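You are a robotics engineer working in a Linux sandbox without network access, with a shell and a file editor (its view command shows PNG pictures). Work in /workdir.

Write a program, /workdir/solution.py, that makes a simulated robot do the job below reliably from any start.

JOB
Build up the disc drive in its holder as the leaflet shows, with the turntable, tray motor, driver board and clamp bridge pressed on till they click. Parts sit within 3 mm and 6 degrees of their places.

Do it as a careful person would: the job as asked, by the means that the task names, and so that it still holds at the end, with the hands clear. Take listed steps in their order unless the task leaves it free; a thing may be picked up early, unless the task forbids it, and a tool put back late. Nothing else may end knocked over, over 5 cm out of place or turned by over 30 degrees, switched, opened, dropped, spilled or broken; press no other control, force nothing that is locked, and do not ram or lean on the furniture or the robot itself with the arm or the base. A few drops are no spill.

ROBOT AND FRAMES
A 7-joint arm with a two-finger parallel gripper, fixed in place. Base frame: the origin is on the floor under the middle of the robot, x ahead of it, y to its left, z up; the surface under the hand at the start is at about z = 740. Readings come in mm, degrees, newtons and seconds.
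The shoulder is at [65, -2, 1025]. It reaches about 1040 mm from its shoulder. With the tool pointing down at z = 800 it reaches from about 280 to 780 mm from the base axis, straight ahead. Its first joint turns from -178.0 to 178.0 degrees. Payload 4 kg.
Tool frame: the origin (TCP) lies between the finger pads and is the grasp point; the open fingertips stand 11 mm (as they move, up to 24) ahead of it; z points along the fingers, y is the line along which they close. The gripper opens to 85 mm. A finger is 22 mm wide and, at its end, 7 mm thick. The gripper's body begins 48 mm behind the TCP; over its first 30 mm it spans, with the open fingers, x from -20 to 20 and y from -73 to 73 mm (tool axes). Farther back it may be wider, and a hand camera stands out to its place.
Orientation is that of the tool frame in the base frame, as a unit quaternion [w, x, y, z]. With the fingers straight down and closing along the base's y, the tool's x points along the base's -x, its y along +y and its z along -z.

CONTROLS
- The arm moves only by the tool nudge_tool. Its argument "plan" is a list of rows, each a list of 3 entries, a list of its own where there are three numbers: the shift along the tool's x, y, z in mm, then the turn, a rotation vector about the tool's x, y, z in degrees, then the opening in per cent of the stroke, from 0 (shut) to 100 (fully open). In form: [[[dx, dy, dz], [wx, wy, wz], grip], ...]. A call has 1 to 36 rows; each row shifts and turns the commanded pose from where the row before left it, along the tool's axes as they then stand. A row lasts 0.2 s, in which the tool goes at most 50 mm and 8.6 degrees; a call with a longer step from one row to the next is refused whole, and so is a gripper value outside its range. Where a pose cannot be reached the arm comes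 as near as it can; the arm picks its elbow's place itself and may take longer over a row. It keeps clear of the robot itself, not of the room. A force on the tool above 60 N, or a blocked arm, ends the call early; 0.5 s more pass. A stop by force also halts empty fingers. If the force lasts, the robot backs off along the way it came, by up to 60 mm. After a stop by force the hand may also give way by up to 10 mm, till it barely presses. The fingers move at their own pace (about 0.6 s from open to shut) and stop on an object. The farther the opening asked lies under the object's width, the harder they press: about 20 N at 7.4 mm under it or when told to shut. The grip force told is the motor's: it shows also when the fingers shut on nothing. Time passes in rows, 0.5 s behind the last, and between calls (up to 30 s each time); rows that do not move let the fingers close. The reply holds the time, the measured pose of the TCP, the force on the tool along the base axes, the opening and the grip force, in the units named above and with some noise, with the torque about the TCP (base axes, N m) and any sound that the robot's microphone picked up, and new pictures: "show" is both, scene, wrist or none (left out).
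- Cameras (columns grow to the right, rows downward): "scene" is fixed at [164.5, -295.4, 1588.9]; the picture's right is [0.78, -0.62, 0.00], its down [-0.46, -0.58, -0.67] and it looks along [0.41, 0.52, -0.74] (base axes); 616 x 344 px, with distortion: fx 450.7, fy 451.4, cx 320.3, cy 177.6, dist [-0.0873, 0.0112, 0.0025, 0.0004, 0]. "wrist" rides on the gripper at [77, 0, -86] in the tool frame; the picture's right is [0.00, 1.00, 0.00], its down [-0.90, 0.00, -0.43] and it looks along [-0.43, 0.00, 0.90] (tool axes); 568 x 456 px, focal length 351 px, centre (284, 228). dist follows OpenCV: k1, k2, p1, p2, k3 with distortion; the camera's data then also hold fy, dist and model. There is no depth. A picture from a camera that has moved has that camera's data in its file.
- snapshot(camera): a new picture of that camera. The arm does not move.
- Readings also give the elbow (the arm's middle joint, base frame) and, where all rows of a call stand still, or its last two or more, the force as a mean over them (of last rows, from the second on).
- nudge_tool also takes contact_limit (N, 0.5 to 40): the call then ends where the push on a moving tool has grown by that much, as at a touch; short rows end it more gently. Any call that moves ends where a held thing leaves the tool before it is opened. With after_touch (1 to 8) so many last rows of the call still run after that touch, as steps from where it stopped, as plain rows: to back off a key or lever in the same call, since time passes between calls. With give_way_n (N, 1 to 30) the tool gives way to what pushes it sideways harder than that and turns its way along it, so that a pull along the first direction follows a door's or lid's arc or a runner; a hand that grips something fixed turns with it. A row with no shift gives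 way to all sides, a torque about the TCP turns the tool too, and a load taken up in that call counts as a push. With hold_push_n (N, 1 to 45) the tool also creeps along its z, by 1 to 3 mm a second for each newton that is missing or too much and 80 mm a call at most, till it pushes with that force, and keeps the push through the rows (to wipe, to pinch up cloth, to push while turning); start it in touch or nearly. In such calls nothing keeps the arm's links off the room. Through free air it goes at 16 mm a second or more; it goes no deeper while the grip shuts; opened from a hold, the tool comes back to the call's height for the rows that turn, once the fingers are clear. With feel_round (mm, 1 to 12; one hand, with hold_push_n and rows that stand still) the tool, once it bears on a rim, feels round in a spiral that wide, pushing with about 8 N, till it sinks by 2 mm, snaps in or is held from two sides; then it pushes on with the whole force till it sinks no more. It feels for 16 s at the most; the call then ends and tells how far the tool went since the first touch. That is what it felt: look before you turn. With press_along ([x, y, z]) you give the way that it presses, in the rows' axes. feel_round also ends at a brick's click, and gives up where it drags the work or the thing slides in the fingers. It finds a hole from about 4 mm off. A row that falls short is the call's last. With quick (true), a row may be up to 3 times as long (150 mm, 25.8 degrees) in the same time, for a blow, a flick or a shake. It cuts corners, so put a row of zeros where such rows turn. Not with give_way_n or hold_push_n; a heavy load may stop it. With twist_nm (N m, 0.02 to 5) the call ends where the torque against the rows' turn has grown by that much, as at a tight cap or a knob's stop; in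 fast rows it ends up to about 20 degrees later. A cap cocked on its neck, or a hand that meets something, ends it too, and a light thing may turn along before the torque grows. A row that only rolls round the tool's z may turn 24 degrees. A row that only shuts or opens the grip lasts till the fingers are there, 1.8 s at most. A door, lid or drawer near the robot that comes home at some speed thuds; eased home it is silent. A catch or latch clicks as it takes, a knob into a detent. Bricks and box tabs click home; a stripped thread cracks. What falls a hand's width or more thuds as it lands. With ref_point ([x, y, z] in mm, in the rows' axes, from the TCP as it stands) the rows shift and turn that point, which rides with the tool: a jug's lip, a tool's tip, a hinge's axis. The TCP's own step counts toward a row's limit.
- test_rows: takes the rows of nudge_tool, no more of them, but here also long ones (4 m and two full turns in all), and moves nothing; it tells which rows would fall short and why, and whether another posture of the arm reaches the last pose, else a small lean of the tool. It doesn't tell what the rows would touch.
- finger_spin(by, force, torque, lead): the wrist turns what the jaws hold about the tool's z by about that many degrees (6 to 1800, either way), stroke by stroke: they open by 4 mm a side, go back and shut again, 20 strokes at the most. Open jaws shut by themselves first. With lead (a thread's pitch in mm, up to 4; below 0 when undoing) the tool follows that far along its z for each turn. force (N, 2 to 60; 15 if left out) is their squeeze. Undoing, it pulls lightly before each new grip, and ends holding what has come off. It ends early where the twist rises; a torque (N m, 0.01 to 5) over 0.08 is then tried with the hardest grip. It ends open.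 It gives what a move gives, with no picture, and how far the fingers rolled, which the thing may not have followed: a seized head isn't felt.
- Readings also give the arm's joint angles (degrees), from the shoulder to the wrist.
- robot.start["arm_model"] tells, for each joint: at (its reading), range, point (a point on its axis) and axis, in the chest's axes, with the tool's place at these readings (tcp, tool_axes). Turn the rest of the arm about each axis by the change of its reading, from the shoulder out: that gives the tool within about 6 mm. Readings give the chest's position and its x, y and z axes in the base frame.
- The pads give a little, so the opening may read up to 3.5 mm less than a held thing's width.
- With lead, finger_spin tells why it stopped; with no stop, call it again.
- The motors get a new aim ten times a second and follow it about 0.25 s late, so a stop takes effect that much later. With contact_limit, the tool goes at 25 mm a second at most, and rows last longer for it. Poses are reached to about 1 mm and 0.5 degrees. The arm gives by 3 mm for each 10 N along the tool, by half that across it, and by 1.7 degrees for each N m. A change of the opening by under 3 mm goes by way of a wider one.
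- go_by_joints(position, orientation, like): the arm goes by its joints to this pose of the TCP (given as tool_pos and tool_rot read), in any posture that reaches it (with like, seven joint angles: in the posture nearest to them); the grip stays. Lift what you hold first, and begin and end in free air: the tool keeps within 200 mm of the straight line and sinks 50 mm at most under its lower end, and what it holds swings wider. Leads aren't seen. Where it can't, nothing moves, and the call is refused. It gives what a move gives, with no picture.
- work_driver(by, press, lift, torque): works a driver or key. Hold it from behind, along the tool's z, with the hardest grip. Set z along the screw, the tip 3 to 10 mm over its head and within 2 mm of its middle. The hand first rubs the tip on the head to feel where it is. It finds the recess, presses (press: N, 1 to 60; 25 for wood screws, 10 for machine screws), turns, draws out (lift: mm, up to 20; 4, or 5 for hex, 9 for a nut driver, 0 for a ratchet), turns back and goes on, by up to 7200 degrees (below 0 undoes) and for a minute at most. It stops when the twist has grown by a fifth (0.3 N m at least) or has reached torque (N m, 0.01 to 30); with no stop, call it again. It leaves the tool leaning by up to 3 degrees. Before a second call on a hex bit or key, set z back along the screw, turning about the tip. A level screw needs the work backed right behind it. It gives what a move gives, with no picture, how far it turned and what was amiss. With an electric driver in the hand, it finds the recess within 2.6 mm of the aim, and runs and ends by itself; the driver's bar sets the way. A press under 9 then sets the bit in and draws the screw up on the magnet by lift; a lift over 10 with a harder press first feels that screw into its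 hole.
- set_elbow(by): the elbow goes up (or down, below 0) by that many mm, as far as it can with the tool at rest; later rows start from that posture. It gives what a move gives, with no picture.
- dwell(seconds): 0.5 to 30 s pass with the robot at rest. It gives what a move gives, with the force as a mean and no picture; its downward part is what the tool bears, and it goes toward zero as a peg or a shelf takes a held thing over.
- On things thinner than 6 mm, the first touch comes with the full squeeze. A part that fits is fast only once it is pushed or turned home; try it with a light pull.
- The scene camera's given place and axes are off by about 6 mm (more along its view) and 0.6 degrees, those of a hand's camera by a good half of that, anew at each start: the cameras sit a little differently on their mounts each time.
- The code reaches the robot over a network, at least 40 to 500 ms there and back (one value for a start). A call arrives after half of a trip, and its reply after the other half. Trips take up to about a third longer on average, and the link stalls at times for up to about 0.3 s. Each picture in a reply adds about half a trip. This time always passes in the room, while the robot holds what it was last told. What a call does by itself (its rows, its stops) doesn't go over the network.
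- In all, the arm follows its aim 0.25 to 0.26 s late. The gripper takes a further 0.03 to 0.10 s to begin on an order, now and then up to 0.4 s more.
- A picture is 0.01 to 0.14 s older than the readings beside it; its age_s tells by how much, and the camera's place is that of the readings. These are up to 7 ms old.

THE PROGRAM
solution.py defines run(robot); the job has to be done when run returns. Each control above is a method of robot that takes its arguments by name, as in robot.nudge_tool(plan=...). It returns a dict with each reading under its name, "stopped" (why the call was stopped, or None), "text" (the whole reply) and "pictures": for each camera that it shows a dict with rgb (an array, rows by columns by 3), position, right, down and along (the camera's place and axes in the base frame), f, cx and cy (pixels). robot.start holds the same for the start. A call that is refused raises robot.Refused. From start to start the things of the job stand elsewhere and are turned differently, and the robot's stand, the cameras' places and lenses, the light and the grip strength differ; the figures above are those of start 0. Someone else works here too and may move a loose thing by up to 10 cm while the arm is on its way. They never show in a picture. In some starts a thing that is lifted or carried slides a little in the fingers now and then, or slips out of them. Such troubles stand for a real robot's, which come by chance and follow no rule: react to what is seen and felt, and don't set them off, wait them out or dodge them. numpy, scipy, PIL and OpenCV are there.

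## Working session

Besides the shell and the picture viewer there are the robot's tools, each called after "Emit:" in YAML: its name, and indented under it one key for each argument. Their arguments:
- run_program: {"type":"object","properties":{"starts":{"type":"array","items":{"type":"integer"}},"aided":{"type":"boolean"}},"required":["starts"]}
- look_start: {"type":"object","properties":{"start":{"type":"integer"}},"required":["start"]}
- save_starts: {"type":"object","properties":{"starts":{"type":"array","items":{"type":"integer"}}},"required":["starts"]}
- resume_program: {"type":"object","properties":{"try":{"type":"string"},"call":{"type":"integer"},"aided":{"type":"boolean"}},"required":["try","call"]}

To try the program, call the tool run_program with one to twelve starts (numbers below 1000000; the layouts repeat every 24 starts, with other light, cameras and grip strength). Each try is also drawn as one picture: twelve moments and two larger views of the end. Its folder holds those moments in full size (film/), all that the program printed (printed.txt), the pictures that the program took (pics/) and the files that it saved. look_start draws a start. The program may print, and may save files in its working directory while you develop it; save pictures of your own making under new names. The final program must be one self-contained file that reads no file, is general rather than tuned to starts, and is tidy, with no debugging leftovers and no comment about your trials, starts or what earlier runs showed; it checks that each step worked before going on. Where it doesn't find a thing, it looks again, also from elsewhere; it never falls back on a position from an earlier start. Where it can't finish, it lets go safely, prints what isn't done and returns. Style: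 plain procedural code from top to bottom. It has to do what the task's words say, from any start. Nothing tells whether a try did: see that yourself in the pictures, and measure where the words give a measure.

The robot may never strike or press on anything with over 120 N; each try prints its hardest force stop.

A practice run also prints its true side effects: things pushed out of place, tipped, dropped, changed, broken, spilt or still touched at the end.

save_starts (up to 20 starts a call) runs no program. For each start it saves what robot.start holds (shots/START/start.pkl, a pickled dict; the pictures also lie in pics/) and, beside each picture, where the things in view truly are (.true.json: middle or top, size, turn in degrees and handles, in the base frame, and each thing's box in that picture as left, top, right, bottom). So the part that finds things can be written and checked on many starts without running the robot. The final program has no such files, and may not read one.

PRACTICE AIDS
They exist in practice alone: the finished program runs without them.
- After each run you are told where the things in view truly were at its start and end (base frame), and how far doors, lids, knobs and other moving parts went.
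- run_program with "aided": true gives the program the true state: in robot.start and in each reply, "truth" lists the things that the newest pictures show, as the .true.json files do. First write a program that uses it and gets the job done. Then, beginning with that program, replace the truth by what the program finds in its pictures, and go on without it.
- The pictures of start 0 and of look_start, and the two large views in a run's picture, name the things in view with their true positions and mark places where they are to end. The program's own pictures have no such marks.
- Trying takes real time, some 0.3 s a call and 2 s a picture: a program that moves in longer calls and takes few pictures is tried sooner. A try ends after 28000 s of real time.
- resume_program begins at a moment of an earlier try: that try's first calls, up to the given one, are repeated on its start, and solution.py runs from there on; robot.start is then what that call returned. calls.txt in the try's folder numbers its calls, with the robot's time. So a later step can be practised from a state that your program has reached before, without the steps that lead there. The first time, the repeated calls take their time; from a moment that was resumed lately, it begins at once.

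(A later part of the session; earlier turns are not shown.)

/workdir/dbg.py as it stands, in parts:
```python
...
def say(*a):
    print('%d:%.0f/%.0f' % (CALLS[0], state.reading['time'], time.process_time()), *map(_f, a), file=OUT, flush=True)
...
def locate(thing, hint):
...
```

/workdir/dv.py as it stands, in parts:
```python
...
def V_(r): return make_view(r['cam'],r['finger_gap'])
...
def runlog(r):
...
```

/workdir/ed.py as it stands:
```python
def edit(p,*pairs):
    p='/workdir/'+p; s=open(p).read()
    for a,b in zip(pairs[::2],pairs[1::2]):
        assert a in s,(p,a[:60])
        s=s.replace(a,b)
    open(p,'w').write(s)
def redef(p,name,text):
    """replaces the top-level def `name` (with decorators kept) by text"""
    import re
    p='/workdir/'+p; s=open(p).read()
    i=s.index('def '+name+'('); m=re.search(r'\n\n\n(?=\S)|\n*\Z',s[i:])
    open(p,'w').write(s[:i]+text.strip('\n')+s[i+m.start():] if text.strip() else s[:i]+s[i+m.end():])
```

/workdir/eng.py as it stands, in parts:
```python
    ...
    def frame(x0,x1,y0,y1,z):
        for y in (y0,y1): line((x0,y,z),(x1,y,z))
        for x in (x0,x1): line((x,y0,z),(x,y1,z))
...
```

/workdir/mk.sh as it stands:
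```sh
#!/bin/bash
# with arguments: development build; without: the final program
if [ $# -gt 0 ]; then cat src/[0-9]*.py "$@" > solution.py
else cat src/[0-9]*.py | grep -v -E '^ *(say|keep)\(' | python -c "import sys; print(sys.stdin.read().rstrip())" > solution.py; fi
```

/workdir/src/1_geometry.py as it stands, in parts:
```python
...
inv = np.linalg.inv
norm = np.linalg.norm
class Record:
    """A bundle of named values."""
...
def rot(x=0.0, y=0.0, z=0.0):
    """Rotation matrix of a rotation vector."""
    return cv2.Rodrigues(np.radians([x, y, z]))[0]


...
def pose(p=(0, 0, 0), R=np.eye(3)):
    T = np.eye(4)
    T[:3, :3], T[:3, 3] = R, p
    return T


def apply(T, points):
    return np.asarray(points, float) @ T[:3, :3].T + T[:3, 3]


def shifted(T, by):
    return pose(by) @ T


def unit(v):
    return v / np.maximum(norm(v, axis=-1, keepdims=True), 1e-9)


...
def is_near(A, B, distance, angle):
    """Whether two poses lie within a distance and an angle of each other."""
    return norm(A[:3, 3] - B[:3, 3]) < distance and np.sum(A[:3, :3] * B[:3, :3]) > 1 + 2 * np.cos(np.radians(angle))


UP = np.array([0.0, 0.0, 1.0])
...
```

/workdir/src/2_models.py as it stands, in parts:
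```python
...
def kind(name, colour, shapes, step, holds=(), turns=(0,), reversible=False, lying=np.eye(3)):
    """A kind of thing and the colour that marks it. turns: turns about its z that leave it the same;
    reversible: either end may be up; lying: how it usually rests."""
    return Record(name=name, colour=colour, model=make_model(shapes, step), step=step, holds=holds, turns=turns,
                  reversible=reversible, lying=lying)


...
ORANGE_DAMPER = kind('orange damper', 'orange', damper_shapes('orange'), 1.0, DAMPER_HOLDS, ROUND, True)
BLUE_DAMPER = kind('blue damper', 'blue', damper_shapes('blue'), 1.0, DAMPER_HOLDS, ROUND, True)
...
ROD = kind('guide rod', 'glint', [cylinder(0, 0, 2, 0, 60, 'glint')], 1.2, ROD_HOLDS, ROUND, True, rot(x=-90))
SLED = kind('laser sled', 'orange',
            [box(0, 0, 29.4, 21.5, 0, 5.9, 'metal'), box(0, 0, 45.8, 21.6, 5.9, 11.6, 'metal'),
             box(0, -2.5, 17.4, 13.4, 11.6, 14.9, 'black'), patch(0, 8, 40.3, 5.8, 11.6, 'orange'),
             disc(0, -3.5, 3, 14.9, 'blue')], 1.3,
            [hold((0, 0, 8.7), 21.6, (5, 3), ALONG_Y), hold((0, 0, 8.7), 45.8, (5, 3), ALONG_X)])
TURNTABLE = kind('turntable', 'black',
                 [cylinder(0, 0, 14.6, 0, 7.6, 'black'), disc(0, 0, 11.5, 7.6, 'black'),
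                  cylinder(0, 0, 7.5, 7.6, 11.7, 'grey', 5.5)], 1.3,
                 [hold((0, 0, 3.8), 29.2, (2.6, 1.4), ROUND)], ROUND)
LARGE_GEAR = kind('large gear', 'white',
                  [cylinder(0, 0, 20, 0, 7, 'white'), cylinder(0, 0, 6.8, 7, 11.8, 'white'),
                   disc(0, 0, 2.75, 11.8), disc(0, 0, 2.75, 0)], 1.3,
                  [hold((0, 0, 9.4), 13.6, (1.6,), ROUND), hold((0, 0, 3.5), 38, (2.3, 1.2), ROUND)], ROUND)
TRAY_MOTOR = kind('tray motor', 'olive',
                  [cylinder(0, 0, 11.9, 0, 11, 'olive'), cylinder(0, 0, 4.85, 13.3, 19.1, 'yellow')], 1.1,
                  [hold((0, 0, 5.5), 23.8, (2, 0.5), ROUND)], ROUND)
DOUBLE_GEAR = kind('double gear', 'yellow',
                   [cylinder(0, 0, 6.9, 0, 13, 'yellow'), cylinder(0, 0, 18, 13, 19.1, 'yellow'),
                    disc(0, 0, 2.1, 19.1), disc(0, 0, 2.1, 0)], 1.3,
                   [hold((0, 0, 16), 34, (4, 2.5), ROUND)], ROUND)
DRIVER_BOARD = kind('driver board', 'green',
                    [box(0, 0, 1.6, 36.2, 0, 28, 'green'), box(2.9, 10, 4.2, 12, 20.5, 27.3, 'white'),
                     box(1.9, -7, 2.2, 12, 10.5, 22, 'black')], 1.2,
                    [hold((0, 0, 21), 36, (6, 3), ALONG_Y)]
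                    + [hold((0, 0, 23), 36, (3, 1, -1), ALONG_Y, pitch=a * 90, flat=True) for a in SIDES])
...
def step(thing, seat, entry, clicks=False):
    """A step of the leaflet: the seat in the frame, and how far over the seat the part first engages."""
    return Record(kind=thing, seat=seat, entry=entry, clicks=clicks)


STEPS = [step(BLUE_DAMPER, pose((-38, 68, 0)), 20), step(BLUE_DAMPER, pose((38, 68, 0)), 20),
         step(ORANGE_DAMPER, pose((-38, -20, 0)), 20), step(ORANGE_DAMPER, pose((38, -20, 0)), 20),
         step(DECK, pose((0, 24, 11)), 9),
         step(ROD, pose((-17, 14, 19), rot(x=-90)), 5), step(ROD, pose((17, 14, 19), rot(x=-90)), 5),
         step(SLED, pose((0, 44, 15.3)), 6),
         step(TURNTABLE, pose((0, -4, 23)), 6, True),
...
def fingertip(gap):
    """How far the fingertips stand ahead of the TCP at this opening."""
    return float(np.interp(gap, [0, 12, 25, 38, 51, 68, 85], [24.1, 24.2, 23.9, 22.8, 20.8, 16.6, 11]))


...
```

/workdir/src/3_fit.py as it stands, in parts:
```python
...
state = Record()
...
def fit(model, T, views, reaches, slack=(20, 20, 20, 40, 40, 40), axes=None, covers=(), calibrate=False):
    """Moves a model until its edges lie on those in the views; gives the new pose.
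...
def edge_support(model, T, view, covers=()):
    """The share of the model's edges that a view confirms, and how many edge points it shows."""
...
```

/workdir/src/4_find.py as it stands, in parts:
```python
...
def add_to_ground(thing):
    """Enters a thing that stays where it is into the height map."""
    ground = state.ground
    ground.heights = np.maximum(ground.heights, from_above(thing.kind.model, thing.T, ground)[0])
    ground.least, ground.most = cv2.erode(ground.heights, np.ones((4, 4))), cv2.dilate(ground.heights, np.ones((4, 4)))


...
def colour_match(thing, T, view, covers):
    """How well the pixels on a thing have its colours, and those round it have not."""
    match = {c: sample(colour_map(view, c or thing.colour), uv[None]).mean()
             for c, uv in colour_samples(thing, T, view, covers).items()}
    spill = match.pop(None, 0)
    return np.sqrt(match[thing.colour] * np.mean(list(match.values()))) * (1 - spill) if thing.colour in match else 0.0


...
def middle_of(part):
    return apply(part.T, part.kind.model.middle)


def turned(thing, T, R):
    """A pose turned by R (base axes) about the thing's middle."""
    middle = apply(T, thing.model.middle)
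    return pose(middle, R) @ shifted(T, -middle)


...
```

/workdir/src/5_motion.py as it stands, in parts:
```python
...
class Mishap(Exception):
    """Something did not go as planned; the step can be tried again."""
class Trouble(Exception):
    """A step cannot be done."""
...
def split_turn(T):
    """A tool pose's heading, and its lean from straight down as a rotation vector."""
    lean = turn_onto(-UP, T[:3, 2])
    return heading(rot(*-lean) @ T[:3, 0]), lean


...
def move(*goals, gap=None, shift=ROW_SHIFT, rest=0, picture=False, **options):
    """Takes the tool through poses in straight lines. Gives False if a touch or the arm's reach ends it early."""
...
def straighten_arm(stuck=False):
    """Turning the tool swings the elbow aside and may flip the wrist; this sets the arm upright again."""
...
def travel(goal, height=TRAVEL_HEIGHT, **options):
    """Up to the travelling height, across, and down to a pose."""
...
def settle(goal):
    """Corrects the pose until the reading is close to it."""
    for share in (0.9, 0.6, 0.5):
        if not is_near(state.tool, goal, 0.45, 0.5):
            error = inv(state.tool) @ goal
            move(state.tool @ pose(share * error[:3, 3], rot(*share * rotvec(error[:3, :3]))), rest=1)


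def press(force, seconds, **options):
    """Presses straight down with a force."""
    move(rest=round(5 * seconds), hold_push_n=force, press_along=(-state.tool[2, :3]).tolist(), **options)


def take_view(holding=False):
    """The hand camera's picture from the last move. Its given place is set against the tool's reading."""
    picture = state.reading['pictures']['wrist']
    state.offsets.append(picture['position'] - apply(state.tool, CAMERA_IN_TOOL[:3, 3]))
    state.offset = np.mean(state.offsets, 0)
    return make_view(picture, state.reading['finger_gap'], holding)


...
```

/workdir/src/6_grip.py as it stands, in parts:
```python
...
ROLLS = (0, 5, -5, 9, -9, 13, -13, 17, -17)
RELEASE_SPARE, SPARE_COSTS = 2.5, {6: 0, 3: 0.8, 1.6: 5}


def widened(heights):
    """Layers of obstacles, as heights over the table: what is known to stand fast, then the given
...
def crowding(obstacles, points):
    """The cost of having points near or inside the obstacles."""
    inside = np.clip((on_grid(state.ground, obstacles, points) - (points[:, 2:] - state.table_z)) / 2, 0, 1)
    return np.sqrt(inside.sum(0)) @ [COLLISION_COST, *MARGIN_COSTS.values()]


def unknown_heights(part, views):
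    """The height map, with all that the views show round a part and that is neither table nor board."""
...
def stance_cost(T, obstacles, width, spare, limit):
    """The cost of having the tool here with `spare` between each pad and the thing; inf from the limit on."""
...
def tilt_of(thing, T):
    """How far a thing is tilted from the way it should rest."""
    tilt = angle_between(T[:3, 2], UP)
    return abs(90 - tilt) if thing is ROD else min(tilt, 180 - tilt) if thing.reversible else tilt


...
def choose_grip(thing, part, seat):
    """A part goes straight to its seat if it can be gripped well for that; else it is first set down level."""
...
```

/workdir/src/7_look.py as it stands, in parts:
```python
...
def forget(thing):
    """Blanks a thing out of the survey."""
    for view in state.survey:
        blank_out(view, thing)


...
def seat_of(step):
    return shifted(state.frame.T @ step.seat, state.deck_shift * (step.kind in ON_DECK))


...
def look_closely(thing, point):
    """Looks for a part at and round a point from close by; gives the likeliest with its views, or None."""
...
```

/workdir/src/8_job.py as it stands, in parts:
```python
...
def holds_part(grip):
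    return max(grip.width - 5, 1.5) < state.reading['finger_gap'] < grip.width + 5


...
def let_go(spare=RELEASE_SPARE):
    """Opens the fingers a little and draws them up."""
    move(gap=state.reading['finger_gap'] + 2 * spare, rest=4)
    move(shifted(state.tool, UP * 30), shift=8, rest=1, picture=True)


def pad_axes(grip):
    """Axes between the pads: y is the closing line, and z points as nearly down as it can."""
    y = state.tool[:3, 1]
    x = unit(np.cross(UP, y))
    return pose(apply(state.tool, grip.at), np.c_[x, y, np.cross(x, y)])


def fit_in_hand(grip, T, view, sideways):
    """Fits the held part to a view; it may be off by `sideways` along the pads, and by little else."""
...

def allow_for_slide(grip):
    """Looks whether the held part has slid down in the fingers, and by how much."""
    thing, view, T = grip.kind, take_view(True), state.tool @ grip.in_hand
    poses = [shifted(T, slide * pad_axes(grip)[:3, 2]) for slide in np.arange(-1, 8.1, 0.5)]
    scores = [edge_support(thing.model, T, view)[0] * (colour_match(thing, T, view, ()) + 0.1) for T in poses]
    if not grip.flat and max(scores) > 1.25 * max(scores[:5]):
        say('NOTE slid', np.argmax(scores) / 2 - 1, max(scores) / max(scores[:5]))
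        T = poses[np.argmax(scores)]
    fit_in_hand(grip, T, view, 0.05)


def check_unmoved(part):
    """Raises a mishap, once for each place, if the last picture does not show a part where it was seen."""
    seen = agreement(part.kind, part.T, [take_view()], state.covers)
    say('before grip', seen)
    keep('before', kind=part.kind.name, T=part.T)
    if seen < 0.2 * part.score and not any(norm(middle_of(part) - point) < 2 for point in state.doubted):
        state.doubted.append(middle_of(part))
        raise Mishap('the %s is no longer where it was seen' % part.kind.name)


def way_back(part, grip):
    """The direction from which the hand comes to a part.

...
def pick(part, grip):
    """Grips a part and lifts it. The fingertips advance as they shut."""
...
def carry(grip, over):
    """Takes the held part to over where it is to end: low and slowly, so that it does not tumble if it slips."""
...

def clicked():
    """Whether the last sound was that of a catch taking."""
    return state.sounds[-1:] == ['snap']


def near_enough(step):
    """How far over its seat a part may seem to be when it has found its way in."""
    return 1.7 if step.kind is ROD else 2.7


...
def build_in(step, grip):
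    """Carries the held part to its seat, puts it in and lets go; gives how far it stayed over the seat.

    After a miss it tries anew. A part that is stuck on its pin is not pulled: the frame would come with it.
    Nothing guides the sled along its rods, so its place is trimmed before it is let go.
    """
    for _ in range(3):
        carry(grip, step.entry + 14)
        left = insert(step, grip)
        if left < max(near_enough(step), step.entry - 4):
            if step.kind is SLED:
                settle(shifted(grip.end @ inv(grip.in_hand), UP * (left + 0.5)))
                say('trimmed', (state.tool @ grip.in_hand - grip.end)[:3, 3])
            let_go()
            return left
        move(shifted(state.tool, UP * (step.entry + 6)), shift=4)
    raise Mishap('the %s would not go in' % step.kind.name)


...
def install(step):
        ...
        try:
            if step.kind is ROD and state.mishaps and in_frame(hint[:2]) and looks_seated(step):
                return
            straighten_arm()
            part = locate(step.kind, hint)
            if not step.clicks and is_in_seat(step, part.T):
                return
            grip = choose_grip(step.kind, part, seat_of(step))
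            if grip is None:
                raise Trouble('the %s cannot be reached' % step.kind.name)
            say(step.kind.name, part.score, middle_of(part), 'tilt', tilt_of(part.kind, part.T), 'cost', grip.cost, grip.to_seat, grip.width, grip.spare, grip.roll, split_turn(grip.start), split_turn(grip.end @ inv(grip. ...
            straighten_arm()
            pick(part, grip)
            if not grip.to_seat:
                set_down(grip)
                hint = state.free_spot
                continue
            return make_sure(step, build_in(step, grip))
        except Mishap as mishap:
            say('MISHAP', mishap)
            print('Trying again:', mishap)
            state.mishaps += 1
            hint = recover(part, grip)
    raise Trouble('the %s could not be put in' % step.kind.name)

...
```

View /workdir/v/a.png

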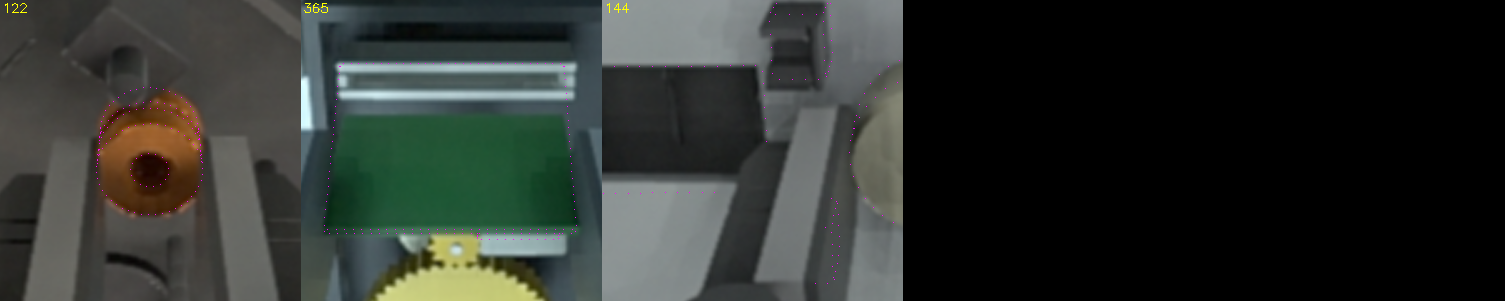

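```bash
cd /workdir; export OMP_NUM_THREADS=1 OPENBLAS_NUM_THREADS=1; cat > e1.py <<'E'
from ed import *
redef('src/8_job.py','allow_for_slide','''
def allow_for_slide(grip):
    """Looks whether the held part has slid down in the fingers, and by how much. It must not have turned as well."""
    thing, view, T = grip.kind, take_view(True), state.tool @ grip.in_hand
    along, across, down = pad_axes(grip)[:3, :3].T

    def likeness(T):
        return edge_support(thing.model, T, view)[0] * (colour_match(thing, T, view, ()) + 0.1)

    slides = [shifted(T, slide * down) for slide in np.arange(-1, 8.1, 0.5)]
    slid = max(slides, key=likeness)
    if not grip.flat and likeness(slid) > 1.25 * max(map(likeness, slides[:5])):
        turns = [shifted(turned(thing, S, rot(*angle * across)), aside * along)
                 for S, angle, aside in product(slides[2::4], range(-40, 41, 10), np.arange(-3, 3.1, 1.5))]
        askew = max(turns, key=likeness)
        askew = fit(thing.model, askew, [view], (3, 2, 1.5), (2, 0.3, 2, 0.3, 10, 0.5), pad_axes(grip))
        say('NOTE slid', (slid - T)[:3, 3] @ down, likeness(askew) / likeness(slid))
        if likeness(askew) > 1.25 * likeness(slid) and thing is not DRIVER_BOARD:
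            grip.in_hand = inv(state.tool) @ askew
            raise Mishap('the %s has turned in the fingers' % thing.name)
        T = slid
    fit_in_hand(grip, T, view, 0.05)
''')
edit('src/8_job.py',
"state.reading['finger_gap'] < grip.width + 5","state.reading['finger_gap'] < grip.width + 2.5",
"""        if left < max(near_enough(step), step.entry - 4):
""","""        centred = norm((state.tool @ grip.in_hand - grip.end)[:2, 3]) < 2.8
        if left < near_enough(step) or left < step.entry - 4 and centred:
""",
'''def clicked():
''','''def drag(plan):
    """Draws a part along under the shut fingertips."""
    travel(shifted(plan.start, UP * 25), gap=0, rest=3)
    move(shifted(plan.start, UP * 10), shift=6)
    settle(shifted(plan.start, UP * 10))
    if not move(shifted(plan.start, -UP * 4), shift=3, contact_limit=3) and state.tool[2, 3] < plan.start[2, 3] + 3:
        press(4, 1)
        move(shifted(state.tool, plan.way), shift=4, contact_limit=10)
    say('dragged', (state.tool - plan.start)[:3, 3], plan.way, state.reading['force'])
    move(shifted(state.tool, UP * 30), shift=6)
    state.failed_grips.append(plan.start)


def clicked():
''',
"""            if grip is None:
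                raise Trouble('the %s cannot be reached' % step.kind.name)
""","""            if grip is None:
                raise Trouble('the %s cannot be reached' % step.kind.name)
            freeing = plan_drag(part) if grip.cost > CRAMPED else None
            if freeing and freeing.cost < grip.cost - CRAMPED / 2:
                say('NOTE drag', step.kind.name, middle_of(part), grip.cost, freeing.cost)
                drag(freeing)
                hint = middle_of(part) + freeing.way * 0.7
                continue
""")
edit('src/6_grip.py',
"RELEASE_SPARE, SPARE_COSTS = 2.5, {6: 0, 3: 0.8, 1.6: 5}\n","RELEASE_SPARE, SPARE_COSTS = 2.5, {6: 0, 3: 0.8, 1.6: 5}\nCRAMPED, DRAG_LENGTH = 40.0, 25.0\n")
s=open('src/6_grip.py').read().rstrip('\n')
s+='''


def plan_drag(part):
    """The cheapest way to set the shut fingertips on top of a part and draw it into the open."""
    obstacles, points = widened(unknown_heights(part, part.views)), apply(part.T, part.kind.model.points)
    top = points[points[:, 2] > points[:, 2].max() - 0.7].mean(0)

    def hand_cost(T):
        tried = sum(is_near(T, failed, 8, 25) for failed in state.failed_grips)
        return stance_cost(T, obstacles, 0, 0, np.inf) + 0.1 * norm(apply(T, UP * fingertip(0)) - top) + 8 * tried

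    tools = [pose(top - R @ [x, y, fingertip(0)], R) for x, y in product((0, 8, -8), (0, 4, -4))
             for R in (tool_turn(psi, pitch) for psi in range(0, 360, 20) for pitch in (0, 8, 16))]
    tools = sorted(tools, key=hand_cost)[:20]
    plans = []
    for angle in range(0, 360, 20):
        way = DRAG_LENGTH * rot(z=angle)[:, 0]
        rubbing = np.mean([crowding(obstacles, points[::4] + UP + t * way) for t in (0.3, 0.6, 1, 1.4)])
        for T in tools:
            passing = max(stance_cost(shifted(T, t * way), obstacles, 0, 0, np.inf) for t in (0.3, 0.6, 1))
            plans.append(Record(cost=hand_cost(T) + passing + rubbing, start=T, way=way))
    return min(plans, key=lambda plan: plan.cost)


'''
open('src/6_grip.py','w').write(s)
E
python e1.py; cat > t45.py <<'E'
from dv import *
state.failed_grips=[]; state.free_spot=np.array([360,300,740.])
L=runlog('032_start100'); F=state.frame.T
for s in STEPS[:3]: add_to_ground(Record(kind=s.kind,T=seat_of(s)))
def rep(K,T,V,n):
    p=Record(kind=K,T=T,views=V); t=time.time(); g=choose_grip(K,p,seat_of(STEPS[n])); t1=time.time(); d=plan_drag(p)
    print(K.name,apply(inv(F),middle_of(p)),(T[:3,2]@F[:3,:3]),'grip %.0f'%g.cost,'drag %.1f'%d.cost,'way',d.way@F[:3,:3],'tip',apply(inv(F)@d.start,UP*24.1),split_turn(d.start),'%.0f %.0fs'%(t1-t,time.time()-t1),flush=True)
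    return d
i=[i for i,e in enumerate(L) if e['call']==148][0]
K=ORANGE_DAMPER; d=rep(K,L[i]['T'],[V_(e) for e in L[i-2:i+1]],3)
import dv; dv.unknown_heights=lambda p,v: state.ground.heights
for off in (12,25):
    rep(K,shifted(L[i]['T'],unit(d.way)*off),[],3)
for xy,R in (((51.5,-73.5),rot()),((51.5,-73.5),rot(x=90)),((-52,-27),rot(y=90)),((50,8),rot(x=90))):
    T=F@pose((*xy,7.3 if R[2,2]<.5 else 5.45),R)@pose(-K.model.middle); rep(K,T,[],3)
E
python t45.py
```

```text
orange damper [ 35.65 -12.     7.57] [ 0.47 -0.88 -0.02] grip 119 drag 1.3 way [-8.54 23.5   0.02] tip [29.07 -5.5  14.67] (np.float64(20.0), array([-0., -0.,  0.])) 13 5s
orange damper [31.55 -0.73  7.58] [ 0.47 -0.88 -0.02] grip 9 drag 0.4 way [-8.54 23.5   0.02] tip [31.46 -0.38 14.68] (np.float64(0.0), array([-0., -0.,  0.])) 13 5s
orange damper [27.11 11.49  7.59] [ 0.47 -0.88 -0.02] grip 3 drag 0.0 way [ 8.56 23.49  0.02] tip [27.02 11.84 14.69] (np.float64(20.0), array([-0., -0.,  0.])) 9 3s
orange damper [ 51.5  -73.5    5.45] [-0. -0.  1.] grip 94 drag 0.4 way [-8.54 23.5   0.02] tip [ 51.5 -73.5  10.9] (np.float64(20.0), array([-0., -0.,  0.])) 20 5s
orange damper [ 51.5 -73.5   7.3] [-0. -1.  0.] grip 20 drag 0.3 way [-8.54 23.5   0.02] tip [ 51.5  -73.49  14.4 ] (np.float64(20.0), array([-0., -0.,  0.])) 14 4s
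orange damper [-52.  -27.    7.3] [1. 0. 0.] grip 84 drag 64.0 way [ 21.64 -12.51  -0.02] tip [-54.01 -30.46  14.33] (np.float64(59.99999999999999), array([-0., -0.,  0.])) 12 4s
orange damper [50.   8.   7.3] [-0. -1.  0.] grip 88 drag 3.3 way [-8.54 23.5   0.02] tip [43.12 13.29 12.21] (np.float64(-100.0), array([-15.76,   2.78,   0.  ])) 14 4s
```

```bash
cd /workdir; cat > x7.py <<'E'


_install2 = install
def install(step):
    n = len(state.placed)
    state.failed_grips, state.doubted, state.mishaps, state.frame_views = [], [], 0, []
    if n == 0 and state.frame.T[1, 3] < 200:
        for thing in (BLUE_DAMPER, BLUE_DAMPER, ROD, SLED, LARGE_GEAR, TURNTABLE, TRAY_MOTOR, DOUBLE_GEAR):
            straighten_arm(); part = locate(thing, None); plan = plan_drag(part); drag(plan)
            after = look_closely(thing, middle_of(part) + plan.way * 0.7)
            print(thing.name, '%.0f' % tilt_of(thing, part.T), plan.way.round(), after and ((middle_of(after) - middle_of(part)).round(), round(tilt_of(thing, after.T))))
            if after: forget(after)
        raise Trouble('end of test')
    if n < 4:
        straighten_arm(); part = locate(step.kind, None); grip = choose_grip(step.kind, part, seat_of(step))
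        if grip.to_seat:
            pick(part, grip)
            spot = [(-50, 73, 14), (47, 72, 22), (-41, -12, 22), (41, -12, 22)][n]
            grip.end = shifted(grip.end, apply(state.frame.T, spot) - apply(grip.end, step.kind.model.middle) + UP * 5.45)
            carry(grip, 14); move(grip.end @ inv(grip.in_hand), shift=3, contact_limit=3); let_go()
        _locate0 = locate
        globals()['locate'] = lambda thing, hint: (globals().update(locate=_locate0), _locate0(thing, seat_of(step)[:3, 3]))[1]
        return _install2(step)
    raise Trouble('end of test')
E
sh mk.sh dbg.py x7.py
```

```text
(no output)
```

Emit:
run_program:
  starts: [9,4,3]
  aided: true

```text
start 9: the program ran to its end; ended at 603 s after 197 calls; force stops 0; side effects: none; picture: runs/033_start9/film.png
truly, at the start (base frame, mm): orange damper middle [474.0, 201.0, 745.0], turned -123.0 degrees; orange damper middle [755.0, 194.0, 745.0], turned -56.0 degrees; blue damper middle [688.0, -7.0, 753.0], turned 81.0 degrees; blue damper middle [657.0, 53.0, 747.0], turned 180.0 degrees; motor deck middle [431.0, 394.0, 754.0], turned 144.0 degrees; guide rod middle [654.0, -182.0, 742.0], turned -95.0 degrees; guide rod middle [514.0, -97.0, 742.0], turned -172.0 degrees; laser sled middle [402.0, 27.0, 748.0], turned 95.0 degrees; large gear middle [411.0, -61.0, 746.0], turned 70.0 degrees; double gear middle [845.0, -178.0, 749.0], turned -135.0 degrees; disc clamper middle [457.0, 42.0, 749.0], turned -108.0 degrees; turntable middle [774.0, 85.0, 746.0], turned 112.0 degrees; tray motor middle [413.0, 89.0, 750.0], turned -4.0 degrees; driver board middle [730.0, -112.0, 762.0], turned -90.0 degrees; clamp bridge middle [643.0, 326.0, 762.0], turned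 -111.0 degrees; red plug middle [525.0, -256.0, 746.0], turned 90.0 degrees
truly, at the end (base frame, mm): orange damper middle [474.0, 201.0, 745.0], turned -123.0 degrees; orange damper middle [755.0, 194.0, 745.0], turned -56.0 degrees; blue damper middle [677.0, -5.0, 755.0], turned 72.0 degrees; blue damper middle [671.0, 53.0, 747.0], turned 180.0 degrees; motor deck middle [431.0, 394.0, 754.0], turned 144.0 degrees; guide rod middle [647.0, -188.0, 742.0], turned 84.0 degrees; guide rod middle [514.0, -97.0, 742.0], turned -172.0 degrees; laser sled middle [406.0, 9.0, 748.0], turned 96.0 degrees; large gear middle [416.0, -57.0, 746.0], turned 70.0 degrees; double gear middle [848.0, -180.0, 749.0], turned -134.0 degrees; disc clamper middle [457.0, 42.0, 749.0], turned -108.0 degrees; turntable middle [758.0, 72.0, 746.0], turned 112.0 degrees; tray motor middle [413.0, 89.0, 750.0], turned -4.0 degrees; driver board middle [730.0, -112.0, 762.0], turned -90.0 degrees; clamp bridge middle [643.0, 326.0, 762.0], turned -111.0 degrees; drive frame middle [620.0, 150.0, 770.0], turned -90.0 degrees
blue damper 0 [-23.   9.   0.] (array([-31.,  60.,  -6.]), 89)
blue damper 90 [25.  0.  0.] (array([14., -0.,  0.]), 90)
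guide rod 0 [-19. -16.   0.] (array([-7., -6.,  0.]), 0)
laser sled 0 [  4. -25.   0.] (array([  4., -18.,  -0.]), 0)
large gear 0 [19. 16.  0.] (array([5., 5., 0.]), 0)
turntable 0 [-19. -16.   0.] (array([-16., -13.,  -0.]), 0)
tray motor 178 [13. 22.  0.] (array([ 0., -0., -0.]), 180)
double gear 0 [-23.  -9.   0.] (array([ 3., -2., -0.]), 0)
Stopped, because end of test. Not built in: blue damper, blue damper, orange damper, orange damper, motor deck, guide rod, guide rod, laser sled, turntable, large gear, tray motor, double gear, driver board, clamp bridge, disc clamper.

start 4: the program ran to its end; ended at 821 s after 201 calls; force stops 0; side effects: none; picture: runs/033_start4/film.png
truly, at the start (base frame, mm): orange damper middle [584.0, 391.0, 748.0], turned 37.0 degrees; orange damper middle [360.0, 97.0, 745.0], turned -50.0 degrees; blue damper middle [431.0, 69.0, 745.0], turned 78.0 degrees; blue damper middle [450.0, 242.0, 745.0], turned 133.0 degrees; motor deck middle [530.0, 528.0, 755.0], turned -62.0 degrees; guide rod middle [783.0, 426.0, 747.0], turned -166.0 degrees; guide rod middle [490.0, 306.0, 742.0], turned 56.0 degrees; laser sled middle [805.0, -13.0, 748.0], turned 50.0 degrees; large gear middle [776.0, 347.0, 746.0], turned 153.0 degrees; double gear middle [731.0, 120.0, 757.0], turned -128.0 degrees; disc clamper middle [421.0, 190.0, 749.0], turned -108.0 degrees; turntable middle [651.0, -61.0, 752.0], turned 64.0 degrees; tray motor middle [652.0, 85.0, 757.0], turned 51.0 degrees; driver board middle [730.0, 38.0, 762.0], turned -90.0 degrees; clamp bridge middle [745.0, 514.0, 762.0], turned -91.0 degrees; drive frame middle [620.0, 300.0, 770.0], turned -90.0 degrees
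truly, at the end (base frame, mm): orange damper middle [584.0, 391.0, 748.0], turned 37.0 degrees; orange damper middle [360.0, 97.0, 745.0], turned -50.0 degrees; blue damper middle [431.0, 69.0, 745.0], turned 78.0 degrees; blue damper middle [689.0, 346.0, 754.0], turned 21.0 degrees; motor deck middle [530.0, 528.0, 755.0], turned -62.0 degrees; guide rod middle [783.0, 426.0, 747.0], turned -166.0 degrees; guide rod middle [490.0, 306.0, 742.0], turned 56.0 degrees; laser sled middle [805.0, -13.0, 748.0], turned 50.0 degrees; large gear middle [776.0, 347.0, 746.0], turned 153.0 degrees; double gear middle [731.0, 120.0, 757.0], turned -128.0 degrees; disc clamper middle [421.0, 190.0, 749.0], turned -108.0 degrees; turntable middle [651.0, -61.0, 752.0], turned 64.0 degrees; tray motor middle [652.0, 85.0, 757.0], turned 51.0 degrees; driver board middle [730.0, 38.0, 762.0], turned -90.0 degrees; clamp bridge middle [745.0, 514.0, 762.0], turned -91.0 degrees; drive frame middle [620.0, 296.0, 775.0], turned -90.0 degrees
Trying again: the blue damper is not between the fingers
Trying again: the fingers met something on the way down
Trying again: the fingers met something on the way down
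Trying again: the fingers met something on the way down
Trying again: the blue damper is not between the fingers
Stopped, because the blue damper could not be put in. Not built in: blue damper, blue damper, orange damper, orange damper, motor deck, guide rod, guide rod, laser sled, turntable, large gear, tray motor, double gear, driver board, clamp bridge, disc clamper.

start 3: the program ran to its end; ended at 776 s after 260 calls; force stops 0; side effects: none; picture: runs/033_start3/film.png
truly, at the start (base frame, mm): orange damper middle [426.0, 177.0, 745.0], turned -114.0 degrees; orange damper middle [451.0, -105.0, 745.0], turned 96.0 degrees; blue damper middle [789.0, -30.0, 745.0], turned 104.0 degrees; blue damper middle [644.0, 52.0, 753.0], turned -61.0 degrees; motor deck middle [385.0, 425.0, 759.0], turned -173.0 degrees; guide rod middle [737.0, 171.0, 742.0], turned -112.0 degrees; guide rod middle [440.0, 43.0, 742.0], turned 135.0 degrees; laser sled middle [619.0, -125.0, 752.0], turned 178.0 degrees; large gear middle [372.0, -11.0, 746.0], turned 32.0 degrees; double gear middle [395.0, 272.0, 749.0], turned -176.0 degrees; disc clamper middle [743.0, 225.0, 749.0], turned -135.0 degrees; turntable middle [689.0, -99.0, 746.0], turned 148.0 degrees; tray motor middle [748.0, 110.0, 750.0], turned -64.0 degrees; driver board middle [680.0, -12.0, 762.0], turned -90.0 degrees; clamp bridge middle [583.0, 466.0, 762.0], turned -88.0 degrees; parts board middle [518.0, 464.0, 749.0], turned -88.0 degrees
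truly, at the end (base frame, mm): orange damper middle [550.0, 288.0, 753.0], turned 175.0 degrees; orange damper middle [550.0, 213.0, 753.0], turned 40.0 degrees; blue damper middle [638.0, 213.0, 753.0], turned 6.0 degrees; blue damper middle [638.0, 289.0, 753.0], turned 1.0 degrees; motor deck middle [385.0, 425.0, 759.0], turned -173.0 degrees; guide rod middle [737.0, 171.0, 742.0], turned -112.0 degrees; guide rod middle [440.0, 43.0, 742.0], turned 135.0 degrees; laser sled middle [619.0, -125.0, 752.0], turned 178.0 degrees; large gear middle [372.0, -11.0, 746.0], turned 32.0 degrees; double gear middle [395.0, 272.0, 749.0], turned -176.0 degrees; disc clamper middle [743.0, 225.0, 749.0], turned -135.0 degrees; turntable middle [689.0, -99.0, 746.0], turned 148.0 degrees; tray motor middle [748.0, 110.0, 750.0], turned -64.0 degrees; driver board middle [680.0, -12.0, 762.0], turned -90.0 degrees; clamp bridge middle [583.0, 466.0, 762.0], turned -88.0 degrees; drive frame middle [570.0, 250.0, 770.0], turned -90.0 degrees
Trying again: the blue damper has turned in the fingers
Trying again: the blue damper is not between the fingers
Stopped, because end of test. Not built in: motor deck, guide rod, guide rod, laser sled, turntable, large gear, tray motor, double gear, driver board, clamp bridge, disc clamper.
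```

```bash
cd /workdir; grep -E "dragged|truth" runs/033_start9/say.txt | cut -c1-130; echo; grep -v -E "in hand|before|checkpoint" runs/033_start4/say.txt | cut -c1-150 | head -50; echo;  grep -v -E "in hand|before|checkpoint|shut|down F" runs/033_start3/say.txt | cut -c1-130
```

```text
36:105/38 truth [-0.11  0.45  0.46] tilt 0 seen 0.00
44:124/43 dragged [-23.49   8.75  -2.81] [-23.49   8.55   0.  ] [0.6, 0.5, -0.1]
94:277/120 truth [-0.43  0.18  0.29] tilt 90 seen 90.02
102:301/124 dragged [25.63 -1.29 -0.09] [25.  0.  0.] [1.6, -0.5, 3.6]
109:344/158 truth [ 0.06  0.47 -0.1 ] tilt 0 seen 90.00
117:363/163 dragged [-19.16 -16.57  -2.9 ] [-19.15 -16.07   0.  ] [-0.3, 0.8, 0.8]
124:405/216 truth [ 0.45  0.03 -0.54] tilt 0 seen 0.00
132:429/221 dragged [  5.4  -24.9   -0.17] [  4.34 -24.62   0.  ] [0.5, 2.0, 2.7]
139:451/233 truth [-0.06 -0.09 -0.09] tilt 0 seen 0.00
147:468/238 dragged [ 9.97  8.39 -0.11] [19.15 16.07  0.  ] [-0.4, -0.5, 2.0]
155:484/242 truth [-0.39 -0.23 -0.15] tilt 0 seen 0.00
163:502/247 dragged [-16.9  -13.87  -0.4 ] [-19.15 -16.07   0.  ] [0.9, 0.5, 4.3]
170:528/268 truth [ 34.24 327.75  -0.31] tilt 0 seen 178.33
176:550/273 dragged [0.5  0.62 4.59] [12.5  21.65  0.  ] [0.6, -0.1, 1.8]
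183:575/284 truth [-0.37  0.09  0.56] tilt 0 seen 0.00
189:590/288 dragged [-24.28  -8.36  -1.17] [-23.49  -8.55   0.  ] [0.2, 0.0, -0.2]

31:92/33 frame [620.   300.27 748.  ] -90.00 2 spot [358. 300. 740.]
34:121/37 truth [-0.64  0.09  0.46] tilt 0 seen 0.00
39:132/39 down False [ 0.54 -1.29  0.01]
40:135/39 shut 14.50 [-1.1, 0.1, -0.2]
48:156/40 truth [-0.18 -0.42  0.44] tilt 0 seen 0.00
48:156/68 NOTE drag blue damper [692.82 350.58 753.44] 64.81 2.82
56:200/68 dragged [-25.87  -0.78  -1.95] [-25.   0.   0.] [-0.7, -0.5, 0.1]
61:210/69 truth [ 0.42 -0.2   0.44] tilt 0 seen 0.00
61:210/93 NOTE drag blue damper [693.42 350.8  753.44] 67.50 3.20
69:250/94 dragged [-23.15  -9.5   -2.47] [-23.49  -8.55   0.  ] [-0.1, 1.0, 2.2]
73:259/94 truth [-0.32  0.12  0.44] tilt 0 seen 0.00
73:259/123 NOTE drag blue damper [692.68 350.12 753.44] 59.61 2.36
81:304/123 dragged [-25.23   0.09  -3.37] [-25.   0.   0.] [0.3, 0.9, 1.7]
86:316/123 truth [-0.04  0.36  0.44] tilt 0 seen 0.00
86:316/149 NOTE drag blue damper [692.96 351.36 753.44] 65.76 2.77
94:356/149 dragged [-3.11 -0.86  1.05] [-23.49  -8.55   0.  ] [0.0, 0.9, -0.3]
98:365/150 truth [-0.24  0.09  0.44] tilt 0 seen 0.00
98:365/168 blue damper 0.70 [693.76 351.09 753.44] tilt 0.00 cost 12.85 True 14.60 6 0 (-90.00 [16.  0. -0.]) (-179.99 [ -0.03 -16.     0.  ])
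104:397/168 down False [ 0.44  0.19 -0.34]
105:403/168 shut 17.10 [1.9, -0.2, 1.1]
105:403/168 MISHAP the blue damper is not between the fingers
113:422/169 truth [-0.01  0.46  0.44] tilt 0 seen 0.00
113:422/200 NOTE drag blue damper [692.99 351.46 753.44] 65.77 2.72
121:469/200 dragged [-22.23  -8.69  -3.39] [-23.49  -8.55   0.  ] [0.4, -0.1, 0.6]
125:480/201 truth [-0.2   0.07  0.44] tilt 0 seen 0.00
125:480/226 NOTE drag blue damper [692.8  351.07 753.44] 65.51 3.60
133:522/226 dragged [-24.14  -9.2   -4.19] [-23.49  -8.55   0.  ] [-0.5, 0.1, 0.7]
138:534/226 truth [0.05 0.26 0.44] tilt 0 seen 0.00
138:534/258 blue damper 0.68 [692.05 350.26 753.44] tilt 0.00 cost 26.71 True 14.60 1.60 0 (80.00 [24.62 -4.34  0.  ]) (20.01 [  8.52 -23.5    0.  ])
141:572/258 down True [-0.04  0.04  3.46]
142:573/258 MISHAP the fingers met something on the way down
148:587/259 truth [-0.4  -0.34  0.44] tilt 0 seen 0.00
148:587/295 NOTE drag blue damper [692.6  350.66 753.44] 95.45 3.87
155:631/295 dragged [-22.56   0.64  -1.67] [-25.   0.   0.] [0.8, -0.8, 3.0]
160:642/296 truth [-0.09 -0.22  0.44] tilt 0 seen 0.00
160:642/323 blue damper 0.72 [690.91 349.78 753.44] tilt 0.00 cost 24.95 True 14.60 1.60 0 (-90.02 [25.   -0.01  0.  ]) (-179.99 [ -0.03 -25.     0.  
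166:682/323 down True [-0.31  0.04  6.  ]
167:684/323 MISHAP the fingers met something on the way down
173:699/324 truth [-0.03 -0.13  0.44] tilt 0 seen 0.00
173:699/349 blue damper 0.69 [690.97 349.87 753.44] tilt 0.00 cost 30.17 True 14.60 1.60 0 (90.01 [16.  0. -0.]) (0.01 [ -0.03 -16.     0.  ])
178:736/350 down True [ 0.03 -0.18  3.05]
179:738/350 MISHAP the fingers met something on the way down
184:749/350 truth [0.13 0.09 0.44] tilt 0 seen 0.00
184:749/373 blue damper 0.68 [691.13 350.09 753.44] tilt 0.00 cost 26.89 True 14.60 6 0 (-90.00 [16.  0. -0.]) (-179.99 [ -0.03 -16.     0.  ])
190:785/373 down False [ 0.47 -0.6  -0.55]
191:792/373 shut 16.80 [4.1, 1.5, -0.2]
194:804/373 MISHAP the blue damper is not between the fingers
197:810/373 TROUBLE the blue damper could not be put in

31:78/32 frame [570.11 250.45 748.  ] -89.98 2 spot [ 382. -212.  740.]
34:106/35 truth [0.23 0.48 0.47] tilt 0 seen 0.00
46:134/47 truth [0.6  0.08 0.5 ] tilt 0 seen 0.00
46:134/79 NOTE drag blue damper [642.6  301.08 753.5 ] 70.79 2.20
54:176/79 dragged [-24.33  -8.73  -2.85] [-23.49  -8.55   0.  ] [-0.4, 0.0, 0.0]
58:184/89 truth [ 0.09 -0.56  1.56] tilt 90 seen 87.76
58:184/104 blue damper 0.49 [634.09 297.44 756.56] tilt 87.76 cost 21.46 False 10.90 6 0 (110.41 [-0.78  2.1   0.  ]) (-33.77 [-0.
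66:230/104 aside [ 0.06 -0.75  1.33]
71:239/113 truth [-0.09  0.35  0.41] tilt 90 seen 91.34
71:239/120 blue damper 0.58 [ 380.91 -213.65  747.41] tilt 88.66 cost 3.03 False 14.60 6 0 (55.30 [-19.45  13.47   0.  ]) (-113.77
81:275/121 NOTE slid 5.50 1.26
81:275/121 MISHAP the blue damper has turned in the fingers
84:283/122 aside [-1.04  0.26  0.01]
92:300/122 truth [ 0.61 -0.27  0.46] tilt 0 seen 0.00
92:300/124 blue damper 0.74 [ 381.61 -211.27  745.46] tilt 0.00 cost 1.68 True 14.60 6 0 (-30.00 [ 4.    6.93 -0.  ]) (0.02 [ 0.01
107:328/125 lowered [ 0.47 -0.13 16.48] [-0.8, -0.5, 0.4]
108:331/125 pushed 6 [ 0.17 -0.23 10.48] [-0.1, 0.7, -0.4]
109:338/125    >> the tool went since the first touch: [-1.4, -1.3, -0.1] stopped in row 10: it sank and bears again, or is held f
109:338/125 pushed 8 [-1.43 -1.23 -1.42] [0.3, 1.5, 1.1]
112:344/125 seated 0.61 0.45 [ 0.03 -0.29 -0.28] [-0.53  0.8   0.  ]
116:355/127 truth [0.32 0.13 0.46] tilt 0 seen 0.00
131:386/130 truth [-0.1   0.07  0.48] tilt 0 seen 0.00
131:386/153 blue damper 0.67 [642.9  204.07 753.48] tilt 0.00 cost 27.57 True 14.60 1.60 0 (-40.00 [-16.07 -19.15   0.  ]) (0.01 [
136:418/153 MISHAP the blue damper is not between the fingers
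144:432/153 truth [0.36 0.25 0.48] tilt 0 seen 0.00
144:432/179 blue damper 0.67 [643.36 204.25 753.48] tilt 0.00 cost 26.25 True 14.60 1.60 0 (140.00 [-16.07 -19.15   0.  ]) (150.01
156:478/179 lowered [ 0.04 -0.15 17.29] [-0.3, 0.4, 0.6]
157:481/179 pushed 6 [ 0.54 -0.15 -0.11] [-1.3, -0.7, 5.1]
160:488/179 seated 0.65 0.54 [0.07 0.15 0.11] [-0.76 -0.05 -0.  ]
164:499/183 truth [ 0.58 -0.4   0.46] tilt 0 seen 0.00
179:528/198 truth [ 0.   -0.15  1.18] tilt 90 seen 88.26
179:528/219 NOTE drag orange damper [559.   287.85 756.18] 117.15 1.43
187:571/219 dragged [23.26 -9.41 -4.  ] [23.49 -8.55  0.  ] [0.4, -0.5, 0.3]
191:579/220 truth [-0.17 -0.19  0.47] tilt 180 seen 0.00
191:579/248 orange damper 0.66 [559.83 285.81 753.47] tilt 0.00 cost 22.28 True 14.60 3 0 (120.00 [-0.  0.  0.]) (60.02 [ 0.01 -0.
204:630/248 lowered [-0.32  0.16 16.7 ] [0.0, -0.5, 0.1]
205:633/248 pushed 6 [ 0.18  0.26 -0.5 ] [-2.9, -2.4, 7.2]
209:642/248 seated 0.60 0.50 [-0.09  0.49  0.28] [-0.01  0.17  0.  ]
213:652/251 truth [-0.21 -0.46  0.46] tilt 0 seen 0.00
228:684/266 truth [-0.26  0.24  0.9 ] tilt 30 seen 26.80
228:684/278 orange damper 0.57 [552.74 206.24 775.9 ] tilt 26.80 cost 4.26 False 14.60 6 0 (-52.67 [-6.51 28.45  0.  ]) (-33.77 [ 
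238:731/279 aside [ 0.52 -0.44  1.03]
243:740/279 truth [0.39 0.18 0.46] tilt 0 seen 0.00
243:740/281 orange damper 0.74 [ 382.39 -211.82  745.46] tilt 0.00 cost 1.88 True 14.60 6 0 (-29.99 [ 0.  0. -0.]) (-59.98 [ 0.01 
253:763/282 lowered [0.09 0.22 0.09] [-1.2, -0.3, 1.0]
256:770/282 seated 0.59 0.49 [0.02 0.18 0.94] [0.17 0.29 0.  ]
256:770/282 TROUBLE end of test
```

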